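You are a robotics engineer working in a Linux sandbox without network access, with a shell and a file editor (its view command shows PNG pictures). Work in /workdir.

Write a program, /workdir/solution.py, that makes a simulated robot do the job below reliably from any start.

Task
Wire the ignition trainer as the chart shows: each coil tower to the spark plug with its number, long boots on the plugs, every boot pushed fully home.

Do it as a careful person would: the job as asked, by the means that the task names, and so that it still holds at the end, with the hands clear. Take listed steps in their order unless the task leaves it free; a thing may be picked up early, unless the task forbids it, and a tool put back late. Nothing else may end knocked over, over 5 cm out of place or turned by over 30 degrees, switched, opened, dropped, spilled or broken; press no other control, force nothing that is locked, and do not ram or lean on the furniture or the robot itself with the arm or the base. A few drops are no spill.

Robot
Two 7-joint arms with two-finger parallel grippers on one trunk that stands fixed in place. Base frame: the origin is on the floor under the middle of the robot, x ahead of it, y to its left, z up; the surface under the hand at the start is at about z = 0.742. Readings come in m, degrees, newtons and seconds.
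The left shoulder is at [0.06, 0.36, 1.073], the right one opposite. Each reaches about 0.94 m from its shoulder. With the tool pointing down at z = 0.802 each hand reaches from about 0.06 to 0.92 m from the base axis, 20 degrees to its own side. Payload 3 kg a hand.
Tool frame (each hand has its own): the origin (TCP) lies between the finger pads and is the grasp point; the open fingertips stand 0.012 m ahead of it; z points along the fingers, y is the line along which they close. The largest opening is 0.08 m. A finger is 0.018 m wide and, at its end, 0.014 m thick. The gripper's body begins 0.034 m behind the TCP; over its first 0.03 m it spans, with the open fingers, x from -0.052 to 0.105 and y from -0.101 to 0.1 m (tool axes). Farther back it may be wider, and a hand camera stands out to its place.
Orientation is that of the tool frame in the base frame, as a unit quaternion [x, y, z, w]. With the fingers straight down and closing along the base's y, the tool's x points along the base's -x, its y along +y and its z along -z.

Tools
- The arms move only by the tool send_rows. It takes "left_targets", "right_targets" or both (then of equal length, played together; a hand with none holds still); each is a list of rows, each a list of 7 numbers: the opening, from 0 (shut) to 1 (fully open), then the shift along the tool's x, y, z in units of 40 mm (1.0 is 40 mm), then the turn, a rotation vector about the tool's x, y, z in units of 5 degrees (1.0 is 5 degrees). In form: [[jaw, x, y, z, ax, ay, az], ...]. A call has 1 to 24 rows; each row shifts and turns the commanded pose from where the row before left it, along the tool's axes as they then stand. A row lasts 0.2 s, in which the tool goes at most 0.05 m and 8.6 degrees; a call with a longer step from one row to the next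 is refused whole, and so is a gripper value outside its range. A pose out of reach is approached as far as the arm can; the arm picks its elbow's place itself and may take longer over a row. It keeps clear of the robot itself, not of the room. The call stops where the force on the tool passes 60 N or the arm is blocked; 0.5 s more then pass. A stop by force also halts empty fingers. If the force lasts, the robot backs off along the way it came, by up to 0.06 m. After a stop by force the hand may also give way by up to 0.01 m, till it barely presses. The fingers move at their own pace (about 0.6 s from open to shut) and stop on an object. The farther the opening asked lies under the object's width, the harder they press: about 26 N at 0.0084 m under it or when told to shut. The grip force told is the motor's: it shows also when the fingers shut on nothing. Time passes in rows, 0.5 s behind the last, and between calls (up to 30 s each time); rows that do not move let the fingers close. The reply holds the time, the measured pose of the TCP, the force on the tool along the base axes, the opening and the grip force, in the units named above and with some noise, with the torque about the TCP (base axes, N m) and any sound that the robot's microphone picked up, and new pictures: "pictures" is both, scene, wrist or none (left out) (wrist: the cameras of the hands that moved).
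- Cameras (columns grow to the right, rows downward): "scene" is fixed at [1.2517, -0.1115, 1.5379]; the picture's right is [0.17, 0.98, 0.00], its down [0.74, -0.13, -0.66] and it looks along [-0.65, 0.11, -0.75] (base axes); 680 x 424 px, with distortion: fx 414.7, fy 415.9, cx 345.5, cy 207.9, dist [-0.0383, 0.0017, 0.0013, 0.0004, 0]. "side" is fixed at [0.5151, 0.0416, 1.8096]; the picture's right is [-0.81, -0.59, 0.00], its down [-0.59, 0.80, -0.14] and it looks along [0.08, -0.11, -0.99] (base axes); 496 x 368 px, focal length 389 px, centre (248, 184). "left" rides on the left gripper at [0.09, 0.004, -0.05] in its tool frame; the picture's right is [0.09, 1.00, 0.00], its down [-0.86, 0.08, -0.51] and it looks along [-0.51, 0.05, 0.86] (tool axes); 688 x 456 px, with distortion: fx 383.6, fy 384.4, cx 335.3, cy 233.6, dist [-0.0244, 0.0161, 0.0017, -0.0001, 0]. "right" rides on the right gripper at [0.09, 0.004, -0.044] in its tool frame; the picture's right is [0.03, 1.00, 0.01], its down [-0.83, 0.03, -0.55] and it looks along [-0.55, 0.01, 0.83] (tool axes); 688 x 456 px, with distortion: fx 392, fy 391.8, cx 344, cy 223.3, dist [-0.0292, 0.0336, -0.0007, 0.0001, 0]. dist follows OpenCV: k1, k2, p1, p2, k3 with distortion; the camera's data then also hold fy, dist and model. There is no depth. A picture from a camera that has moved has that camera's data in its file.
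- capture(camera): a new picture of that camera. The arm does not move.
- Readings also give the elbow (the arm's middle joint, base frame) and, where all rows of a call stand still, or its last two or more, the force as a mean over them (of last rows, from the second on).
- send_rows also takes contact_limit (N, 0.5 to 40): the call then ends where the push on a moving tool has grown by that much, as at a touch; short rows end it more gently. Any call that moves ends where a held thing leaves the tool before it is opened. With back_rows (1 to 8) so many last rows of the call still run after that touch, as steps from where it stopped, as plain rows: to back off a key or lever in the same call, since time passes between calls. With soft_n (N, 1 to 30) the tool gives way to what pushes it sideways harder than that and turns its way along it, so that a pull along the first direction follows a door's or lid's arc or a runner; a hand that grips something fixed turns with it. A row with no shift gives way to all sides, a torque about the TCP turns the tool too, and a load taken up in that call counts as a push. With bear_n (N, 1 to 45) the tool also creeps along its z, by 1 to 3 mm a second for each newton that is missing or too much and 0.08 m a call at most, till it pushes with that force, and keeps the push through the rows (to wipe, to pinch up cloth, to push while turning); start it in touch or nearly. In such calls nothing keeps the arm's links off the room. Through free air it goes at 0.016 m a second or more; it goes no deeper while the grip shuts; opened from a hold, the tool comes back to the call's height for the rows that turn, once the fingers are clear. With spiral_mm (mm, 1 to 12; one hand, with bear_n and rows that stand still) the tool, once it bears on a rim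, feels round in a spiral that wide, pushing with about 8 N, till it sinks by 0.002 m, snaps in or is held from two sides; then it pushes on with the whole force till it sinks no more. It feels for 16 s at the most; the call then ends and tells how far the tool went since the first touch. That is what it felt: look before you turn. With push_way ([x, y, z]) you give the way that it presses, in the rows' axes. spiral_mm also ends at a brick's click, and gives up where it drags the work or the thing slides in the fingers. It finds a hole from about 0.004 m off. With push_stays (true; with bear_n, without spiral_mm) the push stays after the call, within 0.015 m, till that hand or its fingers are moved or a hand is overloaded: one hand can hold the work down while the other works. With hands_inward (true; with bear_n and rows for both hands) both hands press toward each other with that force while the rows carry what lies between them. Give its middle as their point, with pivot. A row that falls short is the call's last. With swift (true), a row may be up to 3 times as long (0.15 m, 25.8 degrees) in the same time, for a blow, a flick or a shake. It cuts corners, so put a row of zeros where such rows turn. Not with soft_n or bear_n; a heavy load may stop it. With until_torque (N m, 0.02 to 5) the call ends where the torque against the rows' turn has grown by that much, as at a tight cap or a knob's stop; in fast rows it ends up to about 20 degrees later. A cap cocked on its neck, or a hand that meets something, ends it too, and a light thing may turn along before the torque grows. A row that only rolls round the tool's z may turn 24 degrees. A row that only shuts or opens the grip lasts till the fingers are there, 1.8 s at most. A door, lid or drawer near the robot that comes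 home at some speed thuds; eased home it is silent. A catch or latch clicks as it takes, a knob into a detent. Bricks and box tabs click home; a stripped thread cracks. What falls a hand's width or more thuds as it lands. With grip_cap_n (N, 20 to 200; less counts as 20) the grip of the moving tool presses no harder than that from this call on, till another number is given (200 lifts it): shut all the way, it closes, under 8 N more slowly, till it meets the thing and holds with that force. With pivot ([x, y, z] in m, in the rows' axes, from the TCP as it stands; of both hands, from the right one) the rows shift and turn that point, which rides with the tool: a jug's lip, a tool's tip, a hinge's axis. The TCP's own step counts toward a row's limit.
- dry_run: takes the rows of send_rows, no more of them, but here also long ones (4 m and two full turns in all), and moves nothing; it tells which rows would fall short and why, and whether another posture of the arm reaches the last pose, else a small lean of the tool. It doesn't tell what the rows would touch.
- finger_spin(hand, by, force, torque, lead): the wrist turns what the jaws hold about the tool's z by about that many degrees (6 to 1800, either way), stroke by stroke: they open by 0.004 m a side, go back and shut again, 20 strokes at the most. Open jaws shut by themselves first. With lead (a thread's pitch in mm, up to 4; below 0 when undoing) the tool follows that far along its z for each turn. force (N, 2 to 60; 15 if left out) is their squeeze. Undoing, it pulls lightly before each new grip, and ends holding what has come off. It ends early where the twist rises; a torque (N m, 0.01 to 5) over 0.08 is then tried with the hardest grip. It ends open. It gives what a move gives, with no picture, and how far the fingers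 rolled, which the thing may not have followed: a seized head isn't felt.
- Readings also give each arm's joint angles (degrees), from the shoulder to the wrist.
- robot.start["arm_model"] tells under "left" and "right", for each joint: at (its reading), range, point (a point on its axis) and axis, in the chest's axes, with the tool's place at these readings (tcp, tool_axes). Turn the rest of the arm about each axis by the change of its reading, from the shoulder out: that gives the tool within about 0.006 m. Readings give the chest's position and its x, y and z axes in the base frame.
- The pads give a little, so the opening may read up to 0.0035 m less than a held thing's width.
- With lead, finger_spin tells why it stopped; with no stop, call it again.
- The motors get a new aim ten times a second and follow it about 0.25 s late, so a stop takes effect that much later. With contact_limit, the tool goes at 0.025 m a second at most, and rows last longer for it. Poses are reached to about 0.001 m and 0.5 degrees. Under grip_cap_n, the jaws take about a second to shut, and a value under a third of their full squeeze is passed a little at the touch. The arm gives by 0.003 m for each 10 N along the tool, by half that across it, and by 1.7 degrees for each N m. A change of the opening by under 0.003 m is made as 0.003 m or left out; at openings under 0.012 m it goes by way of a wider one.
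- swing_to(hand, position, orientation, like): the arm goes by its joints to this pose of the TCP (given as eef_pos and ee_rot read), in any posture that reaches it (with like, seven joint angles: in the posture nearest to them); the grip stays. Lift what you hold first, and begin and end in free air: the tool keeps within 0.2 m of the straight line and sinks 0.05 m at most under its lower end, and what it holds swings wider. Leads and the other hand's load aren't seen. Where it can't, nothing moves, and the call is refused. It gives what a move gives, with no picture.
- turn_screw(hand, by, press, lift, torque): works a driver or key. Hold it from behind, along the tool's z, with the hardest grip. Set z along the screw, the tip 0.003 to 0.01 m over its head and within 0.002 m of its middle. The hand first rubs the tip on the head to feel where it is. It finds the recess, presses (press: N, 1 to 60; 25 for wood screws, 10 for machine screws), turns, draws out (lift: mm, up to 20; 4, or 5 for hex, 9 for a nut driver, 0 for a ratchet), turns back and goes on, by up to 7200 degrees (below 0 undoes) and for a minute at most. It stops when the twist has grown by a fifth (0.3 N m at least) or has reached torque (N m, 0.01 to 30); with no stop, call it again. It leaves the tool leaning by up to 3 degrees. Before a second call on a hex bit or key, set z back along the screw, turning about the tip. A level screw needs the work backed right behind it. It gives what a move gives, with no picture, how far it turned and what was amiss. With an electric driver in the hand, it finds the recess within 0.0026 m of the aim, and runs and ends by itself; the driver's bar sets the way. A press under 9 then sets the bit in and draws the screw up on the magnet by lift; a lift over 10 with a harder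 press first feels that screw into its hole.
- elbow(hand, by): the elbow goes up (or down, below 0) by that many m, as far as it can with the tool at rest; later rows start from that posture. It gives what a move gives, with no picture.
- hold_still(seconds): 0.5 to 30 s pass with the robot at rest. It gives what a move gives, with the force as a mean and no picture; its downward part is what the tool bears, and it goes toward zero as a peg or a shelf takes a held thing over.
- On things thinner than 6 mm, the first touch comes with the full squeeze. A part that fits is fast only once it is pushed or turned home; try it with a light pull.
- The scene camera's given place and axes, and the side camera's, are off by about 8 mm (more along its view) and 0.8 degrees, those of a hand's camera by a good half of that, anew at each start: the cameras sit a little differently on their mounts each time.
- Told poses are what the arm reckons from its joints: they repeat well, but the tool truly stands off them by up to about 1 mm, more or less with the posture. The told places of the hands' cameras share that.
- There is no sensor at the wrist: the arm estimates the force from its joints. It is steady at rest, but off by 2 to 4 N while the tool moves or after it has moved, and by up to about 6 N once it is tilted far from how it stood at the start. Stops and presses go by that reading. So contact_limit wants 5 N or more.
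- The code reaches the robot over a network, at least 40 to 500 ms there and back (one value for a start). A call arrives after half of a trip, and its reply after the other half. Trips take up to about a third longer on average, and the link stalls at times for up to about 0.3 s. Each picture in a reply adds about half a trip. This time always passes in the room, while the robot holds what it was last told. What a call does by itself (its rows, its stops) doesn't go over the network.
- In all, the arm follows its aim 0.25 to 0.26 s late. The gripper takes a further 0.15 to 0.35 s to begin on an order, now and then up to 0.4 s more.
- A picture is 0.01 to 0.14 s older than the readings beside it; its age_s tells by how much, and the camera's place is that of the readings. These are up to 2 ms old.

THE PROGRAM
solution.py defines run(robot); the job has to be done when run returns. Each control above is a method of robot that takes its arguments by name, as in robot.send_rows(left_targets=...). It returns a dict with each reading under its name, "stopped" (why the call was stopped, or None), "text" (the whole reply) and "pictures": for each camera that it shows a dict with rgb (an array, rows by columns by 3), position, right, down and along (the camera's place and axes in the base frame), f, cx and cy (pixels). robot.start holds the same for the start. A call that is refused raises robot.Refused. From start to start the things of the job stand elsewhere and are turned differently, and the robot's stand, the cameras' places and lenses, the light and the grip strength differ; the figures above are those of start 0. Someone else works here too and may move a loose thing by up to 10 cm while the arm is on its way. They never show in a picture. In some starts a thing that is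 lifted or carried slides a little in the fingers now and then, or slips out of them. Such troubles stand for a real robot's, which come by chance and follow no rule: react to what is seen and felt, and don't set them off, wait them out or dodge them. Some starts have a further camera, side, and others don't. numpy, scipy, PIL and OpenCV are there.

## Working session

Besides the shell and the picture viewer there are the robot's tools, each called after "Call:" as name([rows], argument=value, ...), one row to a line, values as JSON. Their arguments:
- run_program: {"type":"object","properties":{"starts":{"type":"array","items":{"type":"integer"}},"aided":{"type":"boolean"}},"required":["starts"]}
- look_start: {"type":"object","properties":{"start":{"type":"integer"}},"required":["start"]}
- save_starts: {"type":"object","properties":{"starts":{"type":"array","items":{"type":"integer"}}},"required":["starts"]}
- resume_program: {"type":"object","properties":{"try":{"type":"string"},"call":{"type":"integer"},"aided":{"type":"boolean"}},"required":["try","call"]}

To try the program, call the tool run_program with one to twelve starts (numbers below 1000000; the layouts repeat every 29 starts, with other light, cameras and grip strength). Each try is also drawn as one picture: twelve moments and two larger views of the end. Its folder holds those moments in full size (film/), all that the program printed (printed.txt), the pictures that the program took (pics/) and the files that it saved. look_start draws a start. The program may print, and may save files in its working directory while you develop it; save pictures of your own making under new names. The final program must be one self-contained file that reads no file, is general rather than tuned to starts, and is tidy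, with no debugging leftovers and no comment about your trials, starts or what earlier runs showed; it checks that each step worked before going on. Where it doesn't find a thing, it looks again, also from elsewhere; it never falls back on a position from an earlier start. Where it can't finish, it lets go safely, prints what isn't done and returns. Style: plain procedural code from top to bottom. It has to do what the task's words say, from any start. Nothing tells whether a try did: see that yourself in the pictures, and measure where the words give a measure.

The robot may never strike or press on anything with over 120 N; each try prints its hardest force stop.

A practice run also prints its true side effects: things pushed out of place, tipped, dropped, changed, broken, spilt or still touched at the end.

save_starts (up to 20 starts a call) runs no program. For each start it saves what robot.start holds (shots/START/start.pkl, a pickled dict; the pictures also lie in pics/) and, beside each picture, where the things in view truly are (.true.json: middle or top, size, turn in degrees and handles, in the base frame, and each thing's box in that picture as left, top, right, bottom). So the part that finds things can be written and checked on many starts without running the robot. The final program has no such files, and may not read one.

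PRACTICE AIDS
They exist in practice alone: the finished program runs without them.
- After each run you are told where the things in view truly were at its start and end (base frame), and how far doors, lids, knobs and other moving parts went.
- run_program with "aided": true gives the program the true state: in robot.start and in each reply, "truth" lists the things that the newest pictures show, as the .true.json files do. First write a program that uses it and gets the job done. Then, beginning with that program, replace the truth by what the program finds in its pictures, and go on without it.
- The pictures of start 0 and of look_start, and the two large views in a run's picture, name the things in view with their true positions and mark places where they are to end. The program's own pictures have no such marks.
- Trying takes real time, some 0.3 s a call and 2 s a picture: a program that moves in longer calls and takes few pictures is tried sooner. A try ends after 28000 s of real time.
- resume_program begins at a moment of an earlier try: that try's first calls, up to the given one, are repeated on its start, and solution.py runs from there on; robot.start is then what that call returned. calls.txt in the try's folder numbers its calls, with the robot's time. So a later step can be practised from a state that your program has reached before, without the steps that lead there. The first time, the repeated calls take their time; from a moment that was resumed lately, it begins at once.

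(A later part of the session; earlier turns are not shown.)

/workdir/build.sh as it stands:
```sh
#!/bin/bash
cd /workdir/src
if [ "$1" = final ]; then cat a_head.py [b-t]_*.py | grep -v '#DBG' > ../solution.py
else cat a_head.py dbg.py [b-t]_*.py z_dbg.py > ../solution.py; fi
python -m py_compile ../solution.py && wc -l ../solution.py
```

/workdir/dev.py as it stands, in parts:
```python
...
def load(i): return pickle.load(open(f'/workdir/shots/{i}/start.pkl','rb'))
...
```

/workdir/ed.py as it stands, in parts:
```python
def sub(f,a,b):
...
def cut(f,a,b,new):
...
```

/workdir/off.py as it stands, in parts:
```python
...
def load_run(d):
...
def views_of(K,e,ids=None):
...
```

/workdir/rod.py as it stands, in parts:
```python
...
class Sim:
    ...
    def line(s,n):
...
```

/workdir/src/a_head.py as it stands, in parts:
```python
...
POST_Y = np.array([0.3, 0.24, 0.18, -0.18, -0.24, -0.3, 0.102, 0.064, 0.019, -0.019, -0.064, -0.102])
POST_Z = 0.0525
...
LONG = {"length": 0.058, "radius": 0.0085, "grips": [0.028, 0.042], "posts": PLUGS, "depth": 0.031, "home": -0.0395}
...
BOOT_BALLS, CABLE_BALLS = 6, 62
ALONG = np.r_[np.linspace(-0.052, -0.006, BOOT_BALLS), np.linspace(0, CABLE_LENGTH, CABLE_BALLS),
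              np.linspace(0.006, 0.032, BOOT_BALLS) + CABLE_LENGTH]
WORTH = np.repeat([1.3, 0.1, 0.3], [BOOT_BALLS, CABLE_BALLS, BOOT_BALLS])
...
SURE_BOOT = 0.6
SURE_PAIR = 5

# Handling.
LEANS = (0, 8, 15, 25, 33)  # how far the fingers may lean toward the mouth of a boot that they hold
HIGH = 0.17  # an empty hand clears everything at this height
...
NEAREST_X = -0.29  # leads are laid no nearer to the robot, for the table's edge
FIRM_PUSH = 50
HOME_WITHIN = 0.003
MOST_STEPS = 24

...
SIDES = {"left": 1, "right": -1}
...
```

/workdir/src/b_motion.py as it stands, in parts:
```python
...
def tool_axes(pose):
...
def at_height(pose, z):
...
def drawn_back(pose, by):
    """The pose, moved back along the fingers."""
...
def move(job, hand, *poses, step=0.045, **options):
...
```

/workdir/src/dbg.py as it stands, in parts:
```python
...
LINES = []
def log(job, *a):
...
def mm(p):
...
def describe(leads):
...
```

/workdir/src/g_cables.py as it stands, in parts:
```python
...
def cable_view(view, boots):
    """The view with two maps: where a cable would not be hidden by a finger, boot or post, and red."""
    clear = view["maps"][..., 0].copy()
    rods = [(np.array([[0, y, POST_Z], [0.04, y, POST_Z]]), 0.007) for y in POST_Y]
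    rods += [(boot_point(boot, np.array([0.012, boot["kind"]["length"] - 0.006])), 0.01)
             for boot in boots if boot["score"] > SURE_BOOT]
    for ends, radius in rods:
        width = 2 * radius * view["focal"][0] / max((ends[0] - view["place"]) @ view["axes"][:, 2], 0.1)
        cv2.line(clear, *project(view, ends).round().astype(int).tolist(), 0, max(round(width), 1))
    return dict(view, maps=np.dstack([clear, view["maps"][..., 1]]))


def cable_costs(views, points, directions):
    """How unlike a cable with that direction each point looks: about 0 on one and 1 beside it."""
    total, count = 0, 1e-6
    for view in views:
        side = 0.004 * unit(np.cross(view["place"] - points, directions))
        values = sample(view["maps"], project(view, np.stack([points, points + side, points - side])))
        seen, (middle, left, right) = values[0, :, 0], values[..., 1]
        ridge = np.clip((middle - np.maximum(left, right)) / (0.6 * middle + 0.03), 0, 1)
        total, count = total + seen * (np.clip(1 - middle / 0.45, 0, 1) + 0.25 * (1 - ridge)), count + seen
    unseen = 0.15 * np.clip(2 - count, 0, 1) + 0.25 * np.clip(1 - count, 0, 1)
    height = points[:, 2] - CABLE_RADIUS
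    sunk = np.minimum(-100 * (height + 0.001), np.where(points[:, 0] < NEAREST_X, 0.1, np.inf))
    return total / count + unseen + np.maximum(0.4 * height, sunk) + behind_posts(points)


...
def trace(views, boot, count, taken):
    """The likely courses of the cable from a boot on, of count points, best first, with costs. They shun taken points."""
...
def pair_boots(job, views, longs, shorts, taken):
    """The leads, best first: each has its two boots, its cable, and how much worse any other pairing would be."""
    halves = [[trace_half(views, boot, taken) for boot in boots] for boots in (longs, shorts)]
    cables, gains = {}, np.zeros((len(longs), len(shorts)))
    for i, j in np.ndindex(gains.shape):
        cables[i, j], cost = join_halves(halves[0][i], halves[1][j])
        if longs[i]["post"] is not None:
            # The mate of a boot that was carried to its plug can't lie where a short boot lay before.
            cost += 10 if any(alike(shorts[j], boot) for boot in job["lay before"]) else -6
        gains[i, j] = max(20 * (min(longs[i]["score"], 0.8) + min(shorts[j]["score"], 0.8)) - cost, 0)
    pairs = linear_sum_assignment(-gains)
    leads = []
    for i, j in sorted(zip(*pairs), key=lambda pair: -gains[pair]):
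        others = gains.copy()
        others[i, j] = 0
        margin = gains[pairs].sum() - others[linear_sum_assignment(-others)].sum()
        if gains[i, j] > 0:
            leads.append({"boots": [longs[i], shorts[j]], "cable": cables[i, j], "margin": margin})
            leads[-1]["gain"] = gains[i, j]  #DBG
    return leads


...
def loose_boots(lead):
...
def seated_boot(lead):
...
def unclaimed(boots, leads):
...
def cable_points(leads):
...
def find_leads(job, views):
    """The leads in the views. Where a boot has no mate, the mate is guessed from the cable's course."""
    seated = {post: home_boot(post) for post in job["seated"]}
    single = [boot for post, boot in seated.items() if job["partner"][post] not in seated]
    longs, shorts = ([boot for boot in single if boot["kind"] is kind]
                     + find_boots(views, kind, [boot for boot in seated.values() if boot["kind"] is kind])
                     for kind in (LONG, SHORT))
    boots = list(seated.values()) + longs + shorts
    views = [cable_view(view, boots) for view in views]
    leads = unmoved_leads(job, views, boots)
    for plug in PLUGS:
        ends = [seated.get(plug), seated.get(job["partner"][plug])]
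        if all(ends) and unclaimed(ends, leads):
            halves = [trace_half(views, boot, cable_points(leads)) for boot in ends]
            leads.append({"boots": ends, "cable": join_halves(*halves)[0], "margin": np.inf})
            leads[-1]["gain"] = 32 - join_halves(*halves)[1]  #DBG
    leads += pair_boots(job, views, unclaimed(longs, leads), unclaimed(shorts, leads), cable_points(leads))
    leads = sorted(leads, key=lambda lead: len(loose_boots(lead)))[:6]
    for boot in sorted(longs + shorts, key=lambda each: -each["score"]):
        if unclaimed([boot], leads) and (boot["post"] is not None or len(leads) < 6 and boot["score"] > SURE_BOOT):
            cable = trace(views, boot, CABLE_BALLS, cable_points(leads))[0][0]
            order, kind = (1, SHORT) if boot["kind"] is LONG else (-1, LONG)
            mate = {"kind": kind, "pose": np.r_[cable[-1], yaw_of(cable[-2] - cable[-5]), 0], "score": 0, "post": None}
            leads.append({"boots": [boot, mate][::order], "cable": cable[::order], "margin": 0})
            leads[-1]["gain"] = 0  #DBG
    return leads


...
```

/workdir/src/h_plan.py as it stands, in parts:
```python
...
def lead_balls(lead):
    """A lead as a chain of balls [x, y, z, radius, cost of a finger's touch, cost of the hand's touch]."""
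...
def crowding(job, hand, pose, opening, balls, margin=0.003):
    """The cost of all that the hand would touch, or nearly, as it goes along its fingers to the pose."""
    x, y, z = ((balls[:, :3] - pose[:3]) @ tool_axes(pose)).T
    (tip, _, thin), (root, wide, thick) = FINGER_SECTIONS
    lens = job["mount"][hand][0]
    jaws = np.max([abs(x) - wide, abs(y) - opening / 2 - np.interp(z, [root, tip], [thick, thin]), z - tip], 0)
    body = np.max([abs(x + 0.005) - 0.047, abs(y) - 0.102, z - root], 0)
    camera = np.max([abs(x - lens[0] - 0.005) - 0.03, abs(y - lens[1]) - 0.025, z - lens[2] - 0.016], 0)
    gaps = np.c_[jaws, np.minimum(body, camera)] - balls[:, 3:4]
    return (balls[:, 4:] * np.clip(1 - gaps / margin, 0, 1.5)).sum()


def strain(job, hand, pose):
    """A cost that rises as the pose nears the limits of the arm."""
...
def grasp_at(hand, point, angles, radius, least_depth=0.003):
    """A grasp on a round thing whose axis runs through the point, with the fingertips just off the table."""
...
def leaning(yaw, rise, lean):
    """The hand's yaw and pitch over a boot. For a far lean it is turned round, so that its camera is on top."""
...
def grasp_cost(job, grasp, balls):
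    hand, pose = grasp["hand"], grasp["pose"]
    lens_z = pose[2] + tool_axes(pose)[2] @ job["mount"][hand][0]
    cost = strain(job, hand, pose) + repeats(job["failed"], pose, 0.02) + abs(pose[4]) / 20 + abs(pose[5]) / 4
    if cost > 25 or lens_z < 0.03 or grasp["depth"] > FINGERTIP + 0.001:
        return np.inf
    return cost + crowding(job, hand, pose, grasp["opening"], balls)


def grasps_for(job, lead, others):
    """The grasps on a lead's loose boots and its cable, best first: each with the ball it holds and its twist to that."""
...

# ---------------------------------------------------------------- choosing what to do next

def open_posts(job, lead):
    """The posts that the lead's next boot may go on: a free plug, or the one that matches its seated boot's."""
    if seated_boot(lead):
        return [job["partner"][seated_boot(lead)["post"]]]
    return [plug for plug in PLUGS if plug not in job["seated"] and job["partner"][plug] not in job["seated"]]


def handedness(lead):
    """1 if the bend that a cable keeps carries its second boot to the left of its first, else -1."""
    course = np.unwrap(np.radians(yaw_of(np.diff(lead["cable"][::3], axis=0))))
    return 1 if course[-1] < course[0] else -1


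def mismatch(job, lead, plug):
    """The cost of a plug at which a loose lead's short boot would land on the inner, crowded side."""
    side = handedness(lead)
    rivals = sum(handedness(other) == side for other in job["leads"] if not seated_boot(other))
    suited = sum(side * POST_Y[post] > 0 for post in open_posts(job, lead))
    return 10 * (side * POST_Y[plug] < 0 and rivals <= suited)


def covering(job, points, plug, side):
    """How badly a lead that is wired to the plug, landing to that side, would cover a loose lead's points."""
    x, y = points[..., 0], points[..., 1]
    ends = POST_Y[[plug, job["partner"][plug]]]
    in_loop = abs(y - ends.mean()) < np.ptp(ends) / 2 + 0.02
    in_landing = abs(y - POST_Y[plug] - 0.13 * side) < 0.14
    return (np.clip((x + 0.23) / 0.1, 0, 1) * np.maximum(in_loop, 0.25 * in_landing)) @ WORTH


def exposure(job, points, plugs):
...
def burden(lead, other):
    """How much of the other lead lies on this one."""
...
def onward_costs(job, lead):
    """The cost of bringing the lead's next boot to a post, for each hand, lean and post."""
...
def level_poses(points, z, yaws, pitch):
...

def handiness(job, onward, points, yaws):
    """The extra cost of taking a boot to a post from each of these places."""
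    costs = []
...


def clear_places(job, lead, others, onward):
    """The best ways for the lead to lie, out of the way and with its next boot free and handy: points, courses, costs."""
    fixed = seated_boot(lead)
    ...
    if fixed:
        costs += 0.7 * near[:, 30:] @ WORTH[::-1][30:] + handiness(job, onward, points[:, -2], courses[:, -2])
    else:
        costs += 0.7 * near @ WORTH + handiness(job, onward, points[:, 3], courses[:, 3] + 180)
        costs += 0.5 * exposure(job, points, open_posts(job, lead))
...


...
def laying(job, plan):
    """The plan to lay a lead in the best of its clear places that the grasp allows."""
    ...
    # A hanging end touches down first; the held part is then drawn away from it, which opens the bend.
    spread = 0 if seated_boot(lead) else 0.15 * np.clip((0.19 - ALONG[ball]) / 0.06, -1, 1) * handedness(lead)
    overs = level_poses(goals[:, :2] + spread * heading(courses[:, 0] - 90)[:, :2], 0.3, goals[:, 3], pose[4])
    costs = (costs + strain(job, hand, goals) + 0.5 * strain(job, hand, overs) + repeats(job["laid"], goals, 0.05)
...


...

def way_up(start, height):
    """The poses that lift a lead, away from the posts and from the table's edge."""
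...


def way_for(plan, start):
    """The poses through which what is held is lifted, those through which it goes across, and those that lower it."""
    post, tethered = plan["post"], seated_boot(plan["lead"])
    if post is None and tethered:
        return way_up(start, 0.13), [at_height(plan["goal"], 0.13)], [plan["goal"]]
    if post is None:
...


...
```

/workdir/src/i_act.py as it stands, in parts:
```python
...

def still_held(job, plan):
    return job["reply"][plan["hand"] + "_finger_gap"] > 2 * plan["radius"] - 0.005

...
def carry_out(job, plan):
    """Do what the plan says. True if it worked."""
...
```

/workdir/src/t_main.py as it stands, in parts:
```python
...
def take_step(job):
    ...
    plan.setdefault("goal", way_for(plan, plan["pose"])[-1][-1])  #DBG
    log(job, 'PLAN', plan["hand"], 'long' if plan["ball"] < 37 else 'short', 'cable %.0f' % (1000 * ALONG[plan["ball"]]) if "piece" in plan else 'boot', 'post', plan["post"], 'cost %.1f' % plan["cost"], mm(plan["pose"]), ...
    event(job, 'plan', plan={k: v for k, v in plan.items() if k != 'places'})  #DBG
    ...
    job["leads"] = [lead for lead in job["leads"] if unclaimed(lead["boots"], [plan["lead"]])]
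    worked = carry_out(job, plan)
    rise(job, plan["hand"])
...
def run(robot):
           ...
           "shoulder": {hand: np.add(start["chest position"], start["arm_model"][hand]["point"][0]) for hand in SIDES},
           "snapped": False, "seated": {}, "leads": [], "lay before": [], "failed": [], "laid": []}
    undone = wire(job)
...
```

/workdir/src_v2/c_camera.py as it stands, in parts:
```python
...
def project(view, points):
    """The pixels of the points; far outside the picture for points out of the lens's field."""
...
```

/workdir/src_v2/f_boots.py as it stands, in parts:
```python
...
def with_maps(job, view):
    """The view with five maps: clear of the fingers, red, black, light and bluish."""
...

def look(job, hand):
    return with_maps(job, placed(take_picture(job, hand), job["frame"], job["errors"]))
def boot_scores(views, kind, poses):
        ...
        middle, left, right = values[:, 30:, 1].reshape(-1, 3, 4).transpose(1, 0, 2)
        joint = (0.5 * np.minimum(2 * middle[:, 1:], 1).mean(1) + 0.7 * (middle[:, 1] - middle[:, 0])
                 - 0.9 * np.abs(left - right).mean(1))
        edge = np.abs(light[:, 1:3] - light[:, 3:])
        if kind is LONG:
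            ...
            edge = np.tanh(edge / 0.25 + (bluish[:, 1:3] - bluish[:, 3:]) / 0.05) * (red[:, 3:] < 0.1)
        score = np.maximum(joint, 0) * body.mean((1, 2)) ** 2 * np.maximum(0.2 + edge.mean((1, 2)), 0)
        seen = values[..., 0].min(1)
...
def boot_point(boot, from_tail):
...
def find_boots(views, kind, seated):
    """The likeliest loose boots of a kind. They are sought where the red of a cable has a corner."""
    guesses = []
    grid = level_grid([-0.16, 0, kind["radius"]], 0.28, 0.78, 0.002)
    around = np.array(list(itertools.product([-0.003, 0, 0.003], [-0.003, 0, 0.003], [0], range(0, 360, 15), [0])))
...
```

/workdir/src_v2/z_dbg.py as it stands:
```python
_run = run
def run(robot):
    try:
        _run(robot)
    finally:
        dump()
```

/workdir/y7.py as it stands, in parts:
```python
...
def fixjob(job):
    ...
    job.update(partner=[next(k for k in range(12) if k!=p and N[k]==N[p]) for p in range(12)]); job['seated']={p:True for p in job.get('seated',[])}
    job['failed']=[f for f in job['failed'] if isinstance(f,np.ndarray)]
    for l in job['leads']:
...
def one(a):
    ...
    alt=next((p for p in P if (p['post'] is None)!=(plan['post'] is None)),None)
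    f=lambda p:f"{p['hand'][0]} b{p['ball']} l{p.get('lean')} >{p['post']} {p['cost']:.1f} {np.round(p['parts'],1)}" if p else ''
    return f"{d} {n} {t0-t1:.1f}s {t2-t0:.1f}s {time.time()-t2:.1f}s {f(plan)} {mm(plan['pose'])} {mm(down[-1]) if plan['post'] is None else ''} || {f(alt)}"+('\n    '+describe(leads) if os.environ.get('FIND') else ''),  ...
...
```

View /workdir/v/a.png

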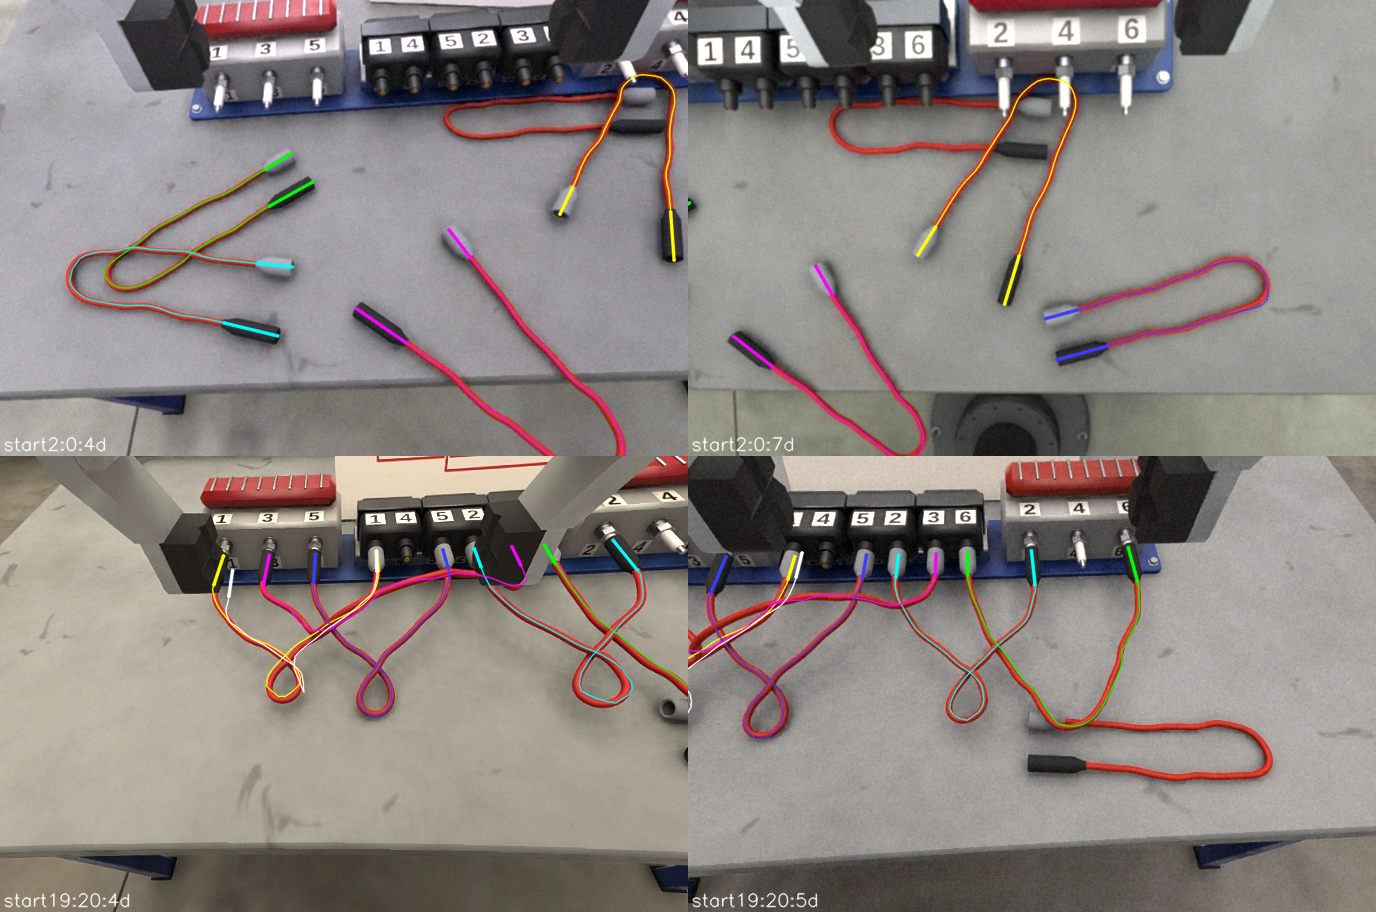

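```bash
cd /workdir && cp -r src src_v3 && cat > e1.py <<'E'
from ed import *
# --- perception
sub('f_boots.py','''        joint = (0.5 * np.minimum(2 * middle[:, 1:], 1).mean(1) + 0.7 * (middle[:, 1] - middle[:, 0])
                 - 0.9 * np.abs(left - right).mean(1))
''','''        # Where another cable crosses the tail, the joint is neither sharp nor even.
        behind = np.minimum(2 * middle[:, 1:], 1).mean(1)
        joint = np.maximum(0.5 * behind + 0.7 * (middle[:, 1] - middle[:, 0]) - 0.9 * np.abs(left - right).mean(1),
                           0.25 * behind * (kind is LONG))
''')
sub('f_boots.py','score = np.maximum(joint, 0) * body','score = joint * body')
sub('f_boots.py','''def look(job, hand):''','''def masked(view, rods):
    """The view with the rods, each given by its two ends and its radius, marked as not clear."""
    clear = view["maps"][..., 0].copy()
    for ends, radius in rods:
        width = 2 * radius * view["focal"][0] / max((ends[0] - view["place"]) @ view["axes"][:, 2], 0.1)
        cv2.line(clear, *project(view, ends).round().astype(int).tolist(), 0, max(round(width), 1))
    return dict(view, maps=np.dstack([clear, view["maps"][..., 1:]]))


def look(job, hand):''')
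sub('f_boots.py','''    guesses = []
    grid''','''    views = [masked(view, [(boot_point(boot, np.array([0, 0.02])), 0.004) for boot in seated]) for view in views]
    guesses = []
    grid''')
cut('g_cables.py','    clear = view["maps"][..., 0].copy()','def cable_costs','''    rods = [(np.array([[0, y, POST_Z], [0.04, y, POST_Z]]), 0.007) for y in POST_Y]
    rods += [(boot_point(boot, np.array([0.012, boot["kind"]["length"] - 0.006])), 0.01)
             for boot in boots if boot["score"] > SURE_BOOT]
    return masked(dict(view, maps=view["maps"][..., :2]), rods)


''')
sub('g_cables.py','        if gains[i, j] > 0:','        if gains[i, j] > LEAST_GAIN:')
cut('g_cables.py','''        if unclaimed([boot], leads) and''','''            order, kind''','''        if not unclaimed([boot], leads) or len(leads) >= 6 and boot["post"] is None:
            continue
        cables, costs = trace(views, boot, CABLE_BALLS, cable_points(leads))
        log(None, 'lone', mm(boot["pose"]), round(boot["score"], 2), round(costs[0], 1))  #DBG
        if boot["post"] is not None or 40 * boot["score"] - costs[0] > LEAST_GAIN:
            cable = cables[0]
''')
sub('g_cables.py','''leads[-1]["gain"] = 0  #DBG''','''leads[-1]["gain"] = 40 * boot["score"] - costs[0]  #DBG''')
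sub('a_head.py','SURE_PAIR = 5\n','SURE_PAIR = 5\nLEAST_GAIN = 4\n')
E
python e1.py && cat > y9.py <<'E'
"""re-run find_leads on recorded surveys that were in doubt (or all), compare"""
from y7 import *
def one(a):
    d,n=a
    K,E=load_run(d); e=[e for e in E if 'ids' in e][n]; job=fixjob(e['job']); LINES.clear(); t=time.time()
    L=find_leads(job,[with_maps(job,v) for v in views_of(K,e)])
    f=lambda L:describe([l for l in L if not l.get('kept') and loose_boots(l)])
    return f"{d[9:]}:{n} {time.time()-t:.0f}s {len(e['leads'])} {f(e['leads'])}\n   > {len(L)} {f(L)}  {[l[8:] for l in LINES] or ''}"
if __name__=='__main__':
    A=[]
    for a in sys.argv[1:]:
        if ':' in a: A+=[(a.split(':')[0],int(n)) for n in a.split(':')[1].split(',')]; continue
        K,E=pickle.load(open(f'runs/{a}/kept.pkl','rb'))
        A+=[(a,n) for n,e in enumerate(e for e in E if 'ids' in e) if len(e['leads'])!=6 or any(l['gain']<10 and loose_boots(l) for l in e['leads'])]
    with Pool(2) as P: print(*P.map(one,A,1),sep='\n')
E
time python y9.py 019_start{0,1,4,6,17,19} 019_start2:0,1,2,3,6,11,13,14,20,22
```

```text
0:4 5s 6 P5 -15,-50:0.8 g30 m30 | -14,-52:0.4 -11,-43:0.8 g10 m10
   > 6 P5 -15,-50:0.7 g29 m29 | -14,-52:0.4 -11,-43:0.8 g10 m10  
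0:8 8s 6 P5 -16,-41:0.9 g28 m28 | -24,-27:0.9 -18,-25:0.0 g0 m0
   > 6 P5 -16,-41:0.9 g28 m28 | -24,-27:0.9 -18,-25:0.0 g30 m0  ['lone (-243.6 -272.3 9.1 92 -0) 0.92 7.2']
0:23 7s 6 -53,-58:0.0 -13,-45:0.9 g0 m0
   > 6 -53,-56:0.0 -13,-45:0.8 g9 m0  ['lone (-130.3 -453.2 10.8 25 -1) 0.85 25.0']
1:6 9s 6 -25,-23:1.0 -20,-22:0.0 g0 m0
   > 6 -25,-23:1.0 -20,-22:0.0 g32 m0  ['lone (-253.2 -231.7 8.9 93 0) 0.98 7.5']
1:7 14s 5 P3 -13,-38:1.0 g30 m28
   > 6 P3 -13,-38:1.0 g30 m30 | -24,-23:0.4 -20,-21:0.0 g6 m0  ['lone (-286.5 265.0 7.7 349 14) 0.53 63.8', 'lone (-207.4 -263.1 10.0 232 -0) 0.52 35.2', 'lone (-188.4 -185.0 23.3 285 -2) 0.51 18.4', 'lone (-21.3 100.1 54.2 327 4) 0.4 34.6', 'lone (-239.2 -227.8 8.9 88 0) 0.39 9.1']
1:8 9s 6 -24,-23:1.0 -20,-21:0.0 g0 m0
   > 6 -24,-23:1.0 -20,-21:0.0 g31 m0  ['lone (-238.8 -226.9 8.7 87 0) 0.96 7.2']
4:8 11s 6 P2 -13,40:0.7 g30 m15 | -11,49:0.9 -6,61:0.8 g26 m26 | -22,26:0.9 -18,20:0.0 g0 m0
   > 6 P2 -13,40:0.7 g30 m30 | -11,49:0.9 -6,61:0.8 g26 m26 | -22,26:0.9 -18,20:0.0 g25 m0  ['lone (-224.8 259.5 8.5 231 0) 0.91 11.0']
4:10 9s 6 P1 -16,40:0.8 g31 m31 | -22,26:0.9 -18,20:0.0 g0 m0
   > 6 P1 -16,40:0.8 g31 m31 | -22,26:0.9 -18,20:0.0 g30 m0  ['lone (-224.6 259.4 8.1 230 2) 0.94 7.5']
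6:6 6s 6 -23,53:0.9 -29,56:1.0 g23 m23 | -30,42:0.8 -28,46:0.9 g10 m10
   > 6 -23,53:0.9 -29,56:1.0 g23 m23 | -30,42:0.8 -28,46:0.9 g9 m9  
17:3 10s 6 P3 -17,-41:0.9 g33 m33 | -1,20:0.8 1,16:0.8 g19 m19 | -29,-26:0.9 -24,-23:0.0 g0 m0
   > 6 P3 -17,-41:0.9 g32 m32 | -1,20:0.8 1,16:0.8 g20 m20 | -29,-26:0.9 -24,-23:0.0 g29 m0  ['lone (-287.8 -258.7 9.0 112 -0) 0.94 9.0']
19:4 14s 6 6,-19:0.0 -15,-19:0.7 g0 m0
   > 5   ['lone (-147.7 -193.7 11.8 163 3) 0.68 33.5', 'lone (0.3 381.0 8.0 241 6) 0.54 54.3', 'lone (-73.1 -301.7 48.0 258 -2) 0.53 38.0', 'lone (6.1 -216.0 57.9 79 -6) 0.49 18.6', 'lone (-21.9 -99.6 52.4 48 1) 0.42 25.0', 'lone (15.9 -306.3 55.1 123 0) 0.4 49.9']
19:5 17s 6 -25,-22:1.0 -20,-21:0.0 g0 m0 | 4,-16:0.0 -15,-19:0.7 g0 m0
   > 5 -25,-22:1.0 -20,-21:0.0 g31 m0  ['lone (-245.7 -215.9 8.4 85 1) 0.99 8.1', 'lone (-147.4 -193.9 11.8 164 3) 0.64 32.3', 'lone (-74.2 -301.8 48.6 253 2) 0.54 32.2', 'lone (-2.0 381.0 7.8 244 7) 0.51 41.2', 'lone (-239.4 -485.4 7.9 207 9) 0.5 21.2', 'lone (6.9 -216.7 56.5 81 -7) 0.49 17.8', 'lone (-21.6 -100.5 53.7 33 0) 0.42 24.3', 'lone (16.4 -304.8 55.9 127 -3) 0.41 60.8']
19:6 9s 6 -25,-22:1.0 -19,-21:0.5 g15 m15 | 1,-22:0.4 -15,-18:0.7 g0 m0
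   > 6 -25,-22:1.0 -19,-21:0.5 g13 m13 | -0,-23:0.0 -15,-18:0.6 g6 m0  ['lone (-148.2 -182.4 27.9 162 20) 0.63 19.5']
19:7 7s 6 -5,21:0.9 -1,18:0.7 g24 m24 | -25,-22:1.0 -21,-22:0.5 g15 m15 | 1,-21:0.4 -15,-18:0.6 g2 m2
   > 6 -5,21:0.9 -1,17:0.7 g25 m25 | 1,-22:0.0 -15,-18:0.6 g6 m0  ['lone (-147.9 -182.8 28.0 165 16) 0.62 18.8']
19:8 4s 6 -15,53:0.9 -12,46:0.8 g26 m26 | -25,-22:1.0 -19,-21:0.5 g14 m2
   > 6 -15,53:0.9 -12,46:0.8 g25 m25  
19:9 7s 6 P2 -16,38:0.8 g32 m32 | -26,30:1.0 -20,26:0.7 g22 m22 | 1,-22:0.4 -15,-18:0.6 g0 m0
   > 6 P2 -16,38:0.8 g31 m31 | -26,30:1.0 -20,26:0.7 g23 m23 | -25,-22:1.0 -20,-21:0.0 g32 m0  ['lone (-246.2 -215.8 10.7 84 -2) 0.97 6.9']
19:10 10s 6 1,-22:0.5 -15,-18:0.7 g6 m6 | -25,-22:1.0 -20,-21:0.0 g0 m0
   > 6 1,-22:0.5 -15,-18:0.6 g5 m5 | -25,-22:1.0 -20,-20:0.0 g33 m0  ['lone (-246.0 -216.1 8.8 85 0) 0.99 6.6']
19:11 8s 6 P0 -16,50:0.8 g33 m33 | -25,-22:1.0 -19,-23:0.5 g11 m11
   > 6 P0 -16,50:0.8 g32 m32 | -25,-22:1.0 -19,-23:0.5 g11 m1  
19:12 8s 6 -25,-22:1.0 -19,-21:0.5 g11 m1
   > 6 -25,-22:1.0 -19,-23:0.5 g10 m4  
19:13 5s 6 0,-20:0.5 -16,-12:0.8 g9 m9
   > 6 0,-20:0.5 -16,-12:0.9 g8 m8  
19:17 5s 6 P3 -15,-38:0.8 g31 m18 | -25,-22:0.6 -20,-23:0.5 g5 m5
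   > 6 P3 -15,-38:0.8 g30 m11 | -25,-22:0.6 -19,-23:0.6 g7 m7  
19:20 7s 6 -1,30:0.6 -0,10:0.8 g1 m1
   > 6 -25,-22:1.0 -19,-23:0.5 g12 m12  
19:21 7s 6 -24,-22:1.0 -20,-21:0.0 g0 m0
   > 6 -24,-22:1.0 -19,-21:0.5 g17 m17  
2:0 15s 5 -16,-19:0.9 -12,-10:1.0 g26 m26 | -12,24:0.9 -7,25:0.9 g25 m15 | -26,28:0.9 -20,25:1.0 g25 m15 | -28,10:1.0 -20,2:1.0 g24 m24 | -26,-29:0.9 -22,-26:1.0 g24 m24
   > 6 -12,24:0.9 -7,25:1.0 g25 m15 | -26,28:0.9 -20,25:1.0 g25 m20 | -26,-29:0.9 -22,-26:1.0 g23 m23 | -16,-19:0.9 -12,-10:1.0 g23 m23 | -28,10:1.0 -20,2:1.0 g23 m23 | -4,-16:0.6 1,-19:0.0 g14 m0  ['lone (-37.8 -163.4 10.3 266 -2) 0.6 9.7']
2:1 10s 6 P3 -10,-37:1.0 g31 m31 | -26,-29:0.9 -22,-25:0.5 g9 m9 | -4,-17:0.7 1,-19:0.0 g0 m0
   > 6 P3 -10,-37:0.9 g31 m31 | -4,-16:0.7 1,-19:0.0 g20 m0  ['lone (-36.2 -164.9 8.8 264 -0) 0.7 8.4']
2:2 11s 6 -26,-29:0.9 -21,-25:1.0 g25 m25 | -4,-17:0.7 1,-18:0.0 g0 m0
   > 6 -26,-29:0.9 -21,-25:1.0 g26 m20 | -4,-17:0.7 1,-19:0.0 g19 m0  ['lone (-36.0 -165.3 8.8 264 -0) 0.72 9.2']
2:3 11s 6 P0 -16,51:1.0 g33 m19 | -28,29:0.9 -26,27:1.0 g25 m25 | -4,-17:0.7 1,-18:0.0 g0 m0
   > 6 P0 -16,51:1.0 g33 m21 | -28,29:0.9 -26,27:1.0 g25 m25 | -4,-17:0.7 1,-18:0.0 g19 m0  ['lone (-35.7 -165.5 8.5 263 0) 0.74 10.1']
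2:6 9s 6 -4,-17:0.7 1,-19:0.0 g0 m0
   > 6 -4,-17:0.7 1,-18:0.0 g19 m0  ['lone (-36.2 -165.3 9.4 264 -1) 0.7 9.3']
2:11 9s 6 -34,-48:0.5 -6,-41:1.0 g20 m7 | -4,-17:0.7 1,-19:0.0 g0 m0
   > 6 -34,-48:0.5 -6,-41:1.0 g20 m7 | -4,-17:0.7 1,-19:0.0 g21 m0  ['lone (-35.9 -165.6 8.5 263 0) 0.72 7.9']
2:13 5s 6 -28,-49:0.9 -8,-51:1.0 g27 m27 | -4,-16:0.7 1,-19:0.6 g17 m17
   > 6 -28,-49:0.9 -8,-51:0.9 g28 m28 | -4,-16:0.7 1,-19:0.5 g17 m17  
2:14 9s 6 P5 -19,-53:1.0 g33 m33 | -4,-17:0.7 1,-19:0.0 g0 m0
   > 6 P5 -19,-53:1.0 g33 m33 | -4,-16:0.7 1,-19:0.0 g19 m0  ['lone (-36.1 -164.8 9.0 264 -0) 0.72 9.5']
2:20 10s 6 -15,-52:0.9 -27,-57:1.0 g26 m26 | -4,-17:0.7 1,-18:0.0 g0 m0
   > 6 -15,-52:0.9 -27,-57:1.0 g25 m25 | -4,-17:0.7 1,-18:0.0 g19 m0  ['lone (-36.4 -165.4 9.0 264 -0) 0.71 9.5']
2:22 10s 5 
   > 6 -4,-17:0.5 1,-19:0.0 g12 m0  ['lone (-35.9 -166.2 8.6 264 0) 0.53 9.0']
real	2m40.863s
user	5m7.112s
sys	0m5.071s
```

```bash
cd /workdir && cat > e2.py <<'E'
from ed import *
sub('g_cables.py','''if boot["post"] is not None or 40 * boot["score"] - costs[0] > LEAST_GAIN:''','''if boot["score"] > SURE_BOOT or 40 * boot["score"] - costs[0] > LEAST_GAIN:''')
# vectorised crowding
cut('h_plan.py','    x, y, z = ((balls[:, :3] - pose[:3])','    (tip, _, thin)','''    x, y, z = np.moveaxis((balls[:, :3] - pose[..., None, :3]) @ tool_axes(pose), -1, 0)
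''')
sub('h_plan.py','''    gaps = np.c_[jaws, np.minimum(body, camera)] - balls[:, 3:4]
    return (balls[:, 4:] * np.clip(1 - gaps / margin, 0, 1.5)).sum()''','''    gaps = np.stack([jaws, np.minimum(body, camera)], -1) - balls[:, 3:4]
    return (balls[:, 4:] * np.clip(1 - gaps / margin, 0, 1.5)).sum((-1, -2))''')
sub('h_plan.py','''

# ---------------------------------------------------------------- choosing what to do next''','''

def rakes_for(job, lead, others):
    """The ways to draw a lead out from under the posts: the shut fingers go down behind it and are pulled back."""
    rakes = []
    for hand, (ball, (x, y, z, radius, *_)) in itertools.product(SIDES, enumerate(lead_balls(lead))):
        if RAKED_X + 0.03 < x < RAKE_X - 0.005 and z < 0.016:
            rake = grasp_at(hand, [min(x + radius + 0.018, RAKE_X), y, 0.01], [*leaning(0, 0, LEANS[-1]), 0], 0.01)
            swept = (abs(others[:, 1] - y) < 0.03) & (RAKED_X - 0.03 < others[:, 0]) & (others[:, 0] < x)
            cost = 12 + grasp_cost(job, dict(rake, opening=0), others) + 0.2 * swept.sum() + 6 * abs(ALONG[ball] - 0.02)
            rakes.append(dict(rake, cost=cost + 2 * (ALONG[ball] < 0), rake=np.r_[RAKED_X, rake["pose"][1:]]))
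            rakes[-1].update(ball=ball, parts=(cost,))  #DBG
    return rakes


# ---------------------------------------------------------------- choosing what to do next''')
sub('a_head.py','FIRM_PUSH = 50','RAKE_X, RAKED_X = -0.016, -0.125  # how far the fingers reach under the posts, and how far they draw a lead out\nFIRM_PUSH = 50')
sub('a_head.py','MOST_STEPS = 24','MOST_STEPS = 28')
sub('h_plan.py','''    """How badly a lead that is wired to the plug, landing to that side, would cover a loose lead's points."""''','''    """How badly a lead that is wired to the plug, landing to that side, would cover or shut in a loose lead's points."""''')
sub('h_plan.py','np.ptp(ends) / 2 + 0.02\n','np.ptp(ends) / 2 + np.where(x > -0.15, 0.08, 0.02)\n')
sub('h_plan.py','''    return (np.clip((x + 0.23) / 0.1, 0, 1) * np.maximum(in_loop, 0.25 * in_landing)) @ WORTH''','''    return np.maximum(np.clip(10 * x + 2.4, 0, 2) * in_loop, np.clip(2.5 * x + 0.6, 0, 0.25) * in_landing) @ WORTH''')
cut('h_plan.py','def handiness','def clear_places','''def handiness(job, onward, points, yaws, balls):
    """The extra cost of taking a boot to a post from each of these places among the balls."""
    costs = []
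    for hand, lean in itertools.product(SIDES, LEANS):
        least = min(cost for key, cost in onward.items() if key[:2] == (hand, lean))
        poses = level_poses(points, 0.014, *leaning(yaws, 0, lean))
        costs.append(strain(job, hand, poses) + crowding(job, hand, poses, 0.04, balls, 0.01) / 10 + lean / 10 + least)
    return np.min(costs, 0) - np.min(costs)


''')
sub('h_plan.py','''        costs += 0.7 * near[:, 30:] @ WORTH[::-1][30:] + handiness(job, onward, points[:, -2], courses[:, -2])''','''        costs += 0.7 * near[:, 30:] @ WORTH[::-1][30:]
        costs += handiness(job, onward, points[:, -2], courses[:, -2], others[others[:, 4] > 10])''')
sub('h_plan.py','courses[:, 3] + 180)','courses[:, 3] + 180, others[:0])')
sub('h_plan.py','''    spread = 0 if seated_boot(lead) else 0.15 * np.clip((0.19 - ALONG[ball]) / 0.06, -1, 1) * handedness(lead)
''','''    spread = np.interp(ALONG[ball], [-0.02, 0.02, 0.13, 0.27, 0.42, 0.45], [0.12, 0.18, 0.16, -0.11, -0.11, -0.08])
    spread *= 0 if seated_boot(lead) else handedness(lead)
''')
cut('h_plan.py','''    if seated_boot(lead):
        urgency, costs = 30''','def way_up','''    if seated_boot(lead):
        urgency, costs = 70, {post: 0 for post in posts if lead["margin"] >= SURE_PAIR}
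    else:
        urgency = exposure(job, lead_balls(lead), posts) + np.clip(200 * (NEAREST_X - lead["cable"][:, 0].mean()), 0, 8)
        loose = [lead_balls(other) for other in rest if not seated_boot(other)]
        costs = {plug: sum(covering(job, balls, plug, handedness(lead)) for balls in loose) for plug in posts}
    onward = onward_costs(job, lead)
    places = clear_places(job, lead, others, onward)
    holds = [dict(grasp, lead=lead, places=places) for grasp in grasps_for(job, lead, others)]
    holds = [dict(hold, parts=(hold["cost"], -urgency)) for hold in holds]  #DBG
    fittings = [dict(hold, post=post, cost=hold["cost"] + onward[hold["hand"], hold["lean"], post])
                for hold in holds for post in costs if "boot" in hold and post in hold["boot"]["kind"]["posts"]]
    moves = [laying(job, hold) for hold in holds[:150]] + rakes_for(job, lead, others)
    # Nothing is won by moving a lead that is both handy and out of the way.
    costs[None] = 2 * max(12 - urgency - min((plan["cost"] for plan in fittings), default=12), 0)
    order = sum(burden(lead, other) for other in rest) - urgency
    return [dict(plan, cost=plan["cost"] + costs[plan["post"]] + order) for plan in fittings + moves]


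''')
sub('h_plan.py','rake=np.r_[RAKED_X, rake["pose"][1:]]))','lead=lead, post=None, raking=True))')
sub('h_plan.py','''    if post is None and tethered:
''','''    if "raking" in plan:
        return [], [], [np.r_[RAKED_X, start[1:]]]
    if post is None and tethered:
''')
sub('i_act.py','def still_held','''def rake(job, plan):
    """Reach in under the posts, down behind the lead, and draw it out. True if nothing stopped the hand."""
    hand, pose = plan["hand"], plan["pose"]
    job["jaw"][hand] = 0.0
    job["failed"].append(pose)
    entry = pose + [0.01, 0, 0.009, 0, 0, 0]
    above = drawn_back(entry, 0.05)
    return (move(job, hand, at_height(above, HIGH), above)
            and move(job, hand, entry, pose, *way_for(plan, pose)[2], step=0.012, contact_limit=10))


def still_held''')
sub('t_main.py','worked = carry_out(job, plan)','worked = rake(job, plan) if "raking" in plan else carry_out(job, plan)')
sub('t_main.py',"""if "piece" in plan else 'boot', 'post'""","""if "piece" in plan else 'rake%.0f' % (1000 * ALONG[plan["ball"]]) if "raking" in plan else 'boot', 'post'""")
E
python e2.py && sed -i 's/job\["failed"\]/job["tried"]/g; s/"failed": \[\]/"tried": []/; s/job\[.failed.\]/job["tried"]/' src/*.py && sed -i "s/job\['failed'\]=\[f for f in job\['failed'\] if isinstance(f,np.ndarray)\]/job.setdefault('tried',[f for f in job['failed'] if isinstance(f,np.ndarray)])/; s/l{p.get('lean')}/{'RAKE' if 'raking' in p else 'l%s'%p.get('lean')}/" y7.py && ./build.sh && python y7.py 019_start0:0 019_start2:1 021_start{3,10,11,13,14,15,16,18}:0 019_start{17,19}:0
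```

```text
1327 ../solution.py
019_start0 0 0.0s 4.7s 0.0s l b13 RAKE >None -14.5 [13.8] (-57.4 9.1 17.0 180 -33 0) (-125.0 9.1 17.0 180 -33 0) || l b1 l15 >0 -10.3 [  4.2 -23.4]
019_start2 1 0.0s 4.5s 0.0s r b72 l8 >9 -69.5 [  0.3 -70. ] (-79.2 -384.5 15.3 318 10 0)  || r b72 l0 >None -60.9 [ -0.4 -70.    4.7]
021_start3 0 0.0s 5.4s 0.0s l b9 RAKE >None -15.5 [13.7] (-38.9 -47.0 17.0 180 -33 0) (-125.0 -47.0 17.0 180 -33 0) || l b3 l0 >0 -8.5 [  0.4 -14.7]
021_start10 0 0.0s 5.6s 0.0s l b14 lNone >None -15.7 [  1.6 -24.4   1.5] (-77.7 330.5 12.5 -55 0 0) (-148.4 499.4 55.0 362 0 0) || r b3 l15 >5 -8.0 [  3.  -13.2]
021_start11 0 0.0s 4.9s 0.0s l b29 RAKE >None -14.7 [14.5] (-20.5 128.4 17.0 180 -33 0) (-125.0 128.4 17.0 180 -33 0) || l b3 l0 >0 -5.6 [  0.1 -18.3]
021_start13 0 0.0s 4.9s 0.0s r b22 RAKE >None -17.1 [14.3] (-20.5 -230.1 17.0 180 -33 0) (-125.0 -230.1 17.0 180 -33 0) || l b3 l0 >2 -3.1 [  0.3 -20.2]
021_start14 0 0.0s 5.3s 0.0s r b18 lNone >None -15.8 [  3.7 -26.8   1.8] (-79.1 -194.8 15.4 -240 -30 0) (-175.1 -509.1 55.0 41 -30 0) || l b3 l0 >0 -5.4 [  0.  -13.9]
021_start15 0 0.0s 5.2s 0.0s r b12 RAKE >None -17.5 [13.8] (-20.5 -114.5 17.0 180 -33 0) (-125.0 -114.5 17.0 180 -33 0) || l b3 l0 >2 11.5 [ 0.3 -1.3]
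021_start16 0 0.0s 5.3s 0.0s r b24 lNone >None -18.8 [  1.5 -27.5   1.7] (-130.4 -264.8 12.5 58 0 0) (-215.9 -521.3 55.0 375 0 0) || l b3 l0 >2 -10.4 [  1.  -20.8]
021_start18 0 0.0s 4.9s 0.0s l b23 RAKE >None -17.3 [14.3] (-20.5 5.4 17.0 180 -33 0) (-125.0 5.4 17.0 180 -33 0) || l b3 l0 >0 -9.9 [  0.3 -17.5]
019_start17 0 0.0s 5.1s 0.0s l b38 lNone >None -17.9 [  6.  -31.6   2.4] (32.4 350.4 74.8 -64 15 0) (-80.1 385.5 55.0 189 15 0) || r b3 l0 >5 9.0 [ 0.3 -4. ]
019_start19 0 0.0s 5.2s 0.0s l b9 RAKE >None -15.6 [13.7] (-26.0 226.5 17.0 180 -33 0) (-125.0 226.5 17.0 180 -33 0) || r b3 l0 >5 -0.6 [ -0.1 -17.9]
```

View /workdir/v/a.png

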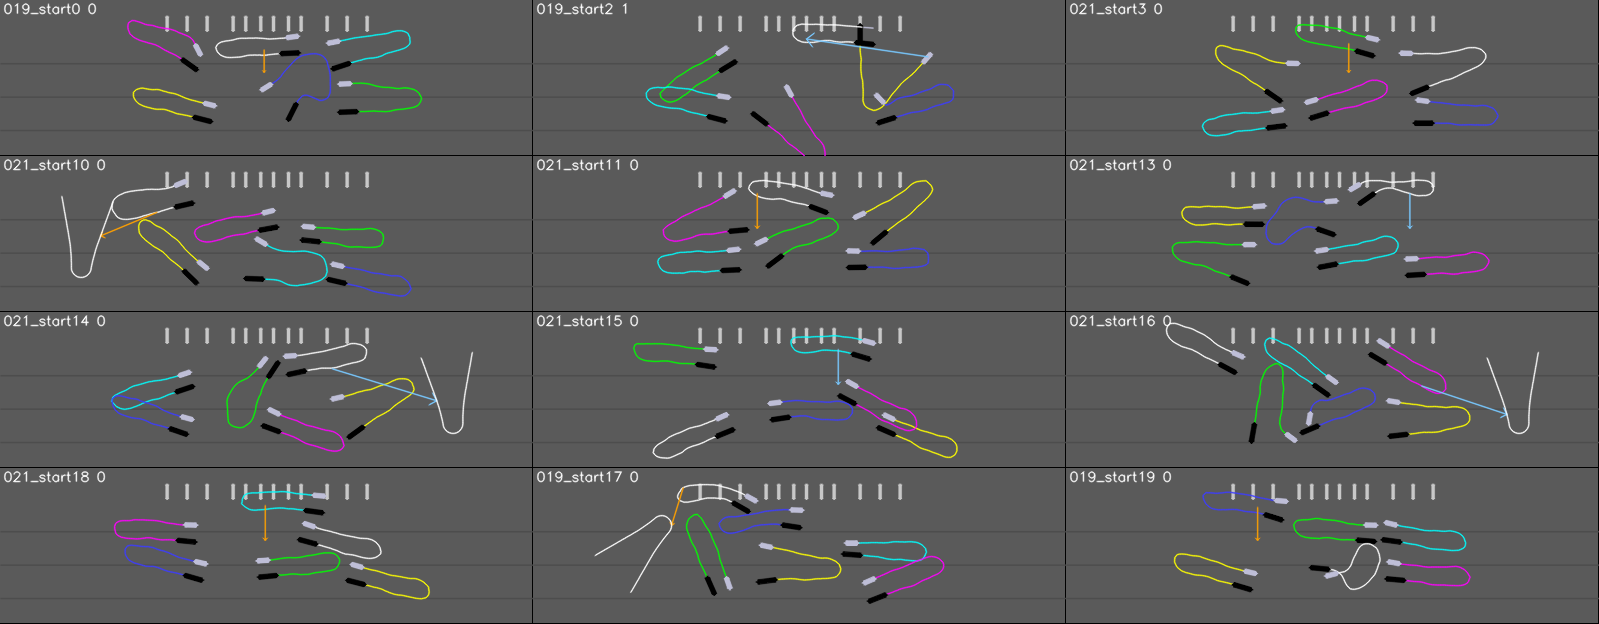

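```bash
cd /workdir && ./build.sh && sed -i 's/^MOST_STEPS = 28/MOST_STEPS = 4/' solution.py
```

```text
1327 ../solution.py
```

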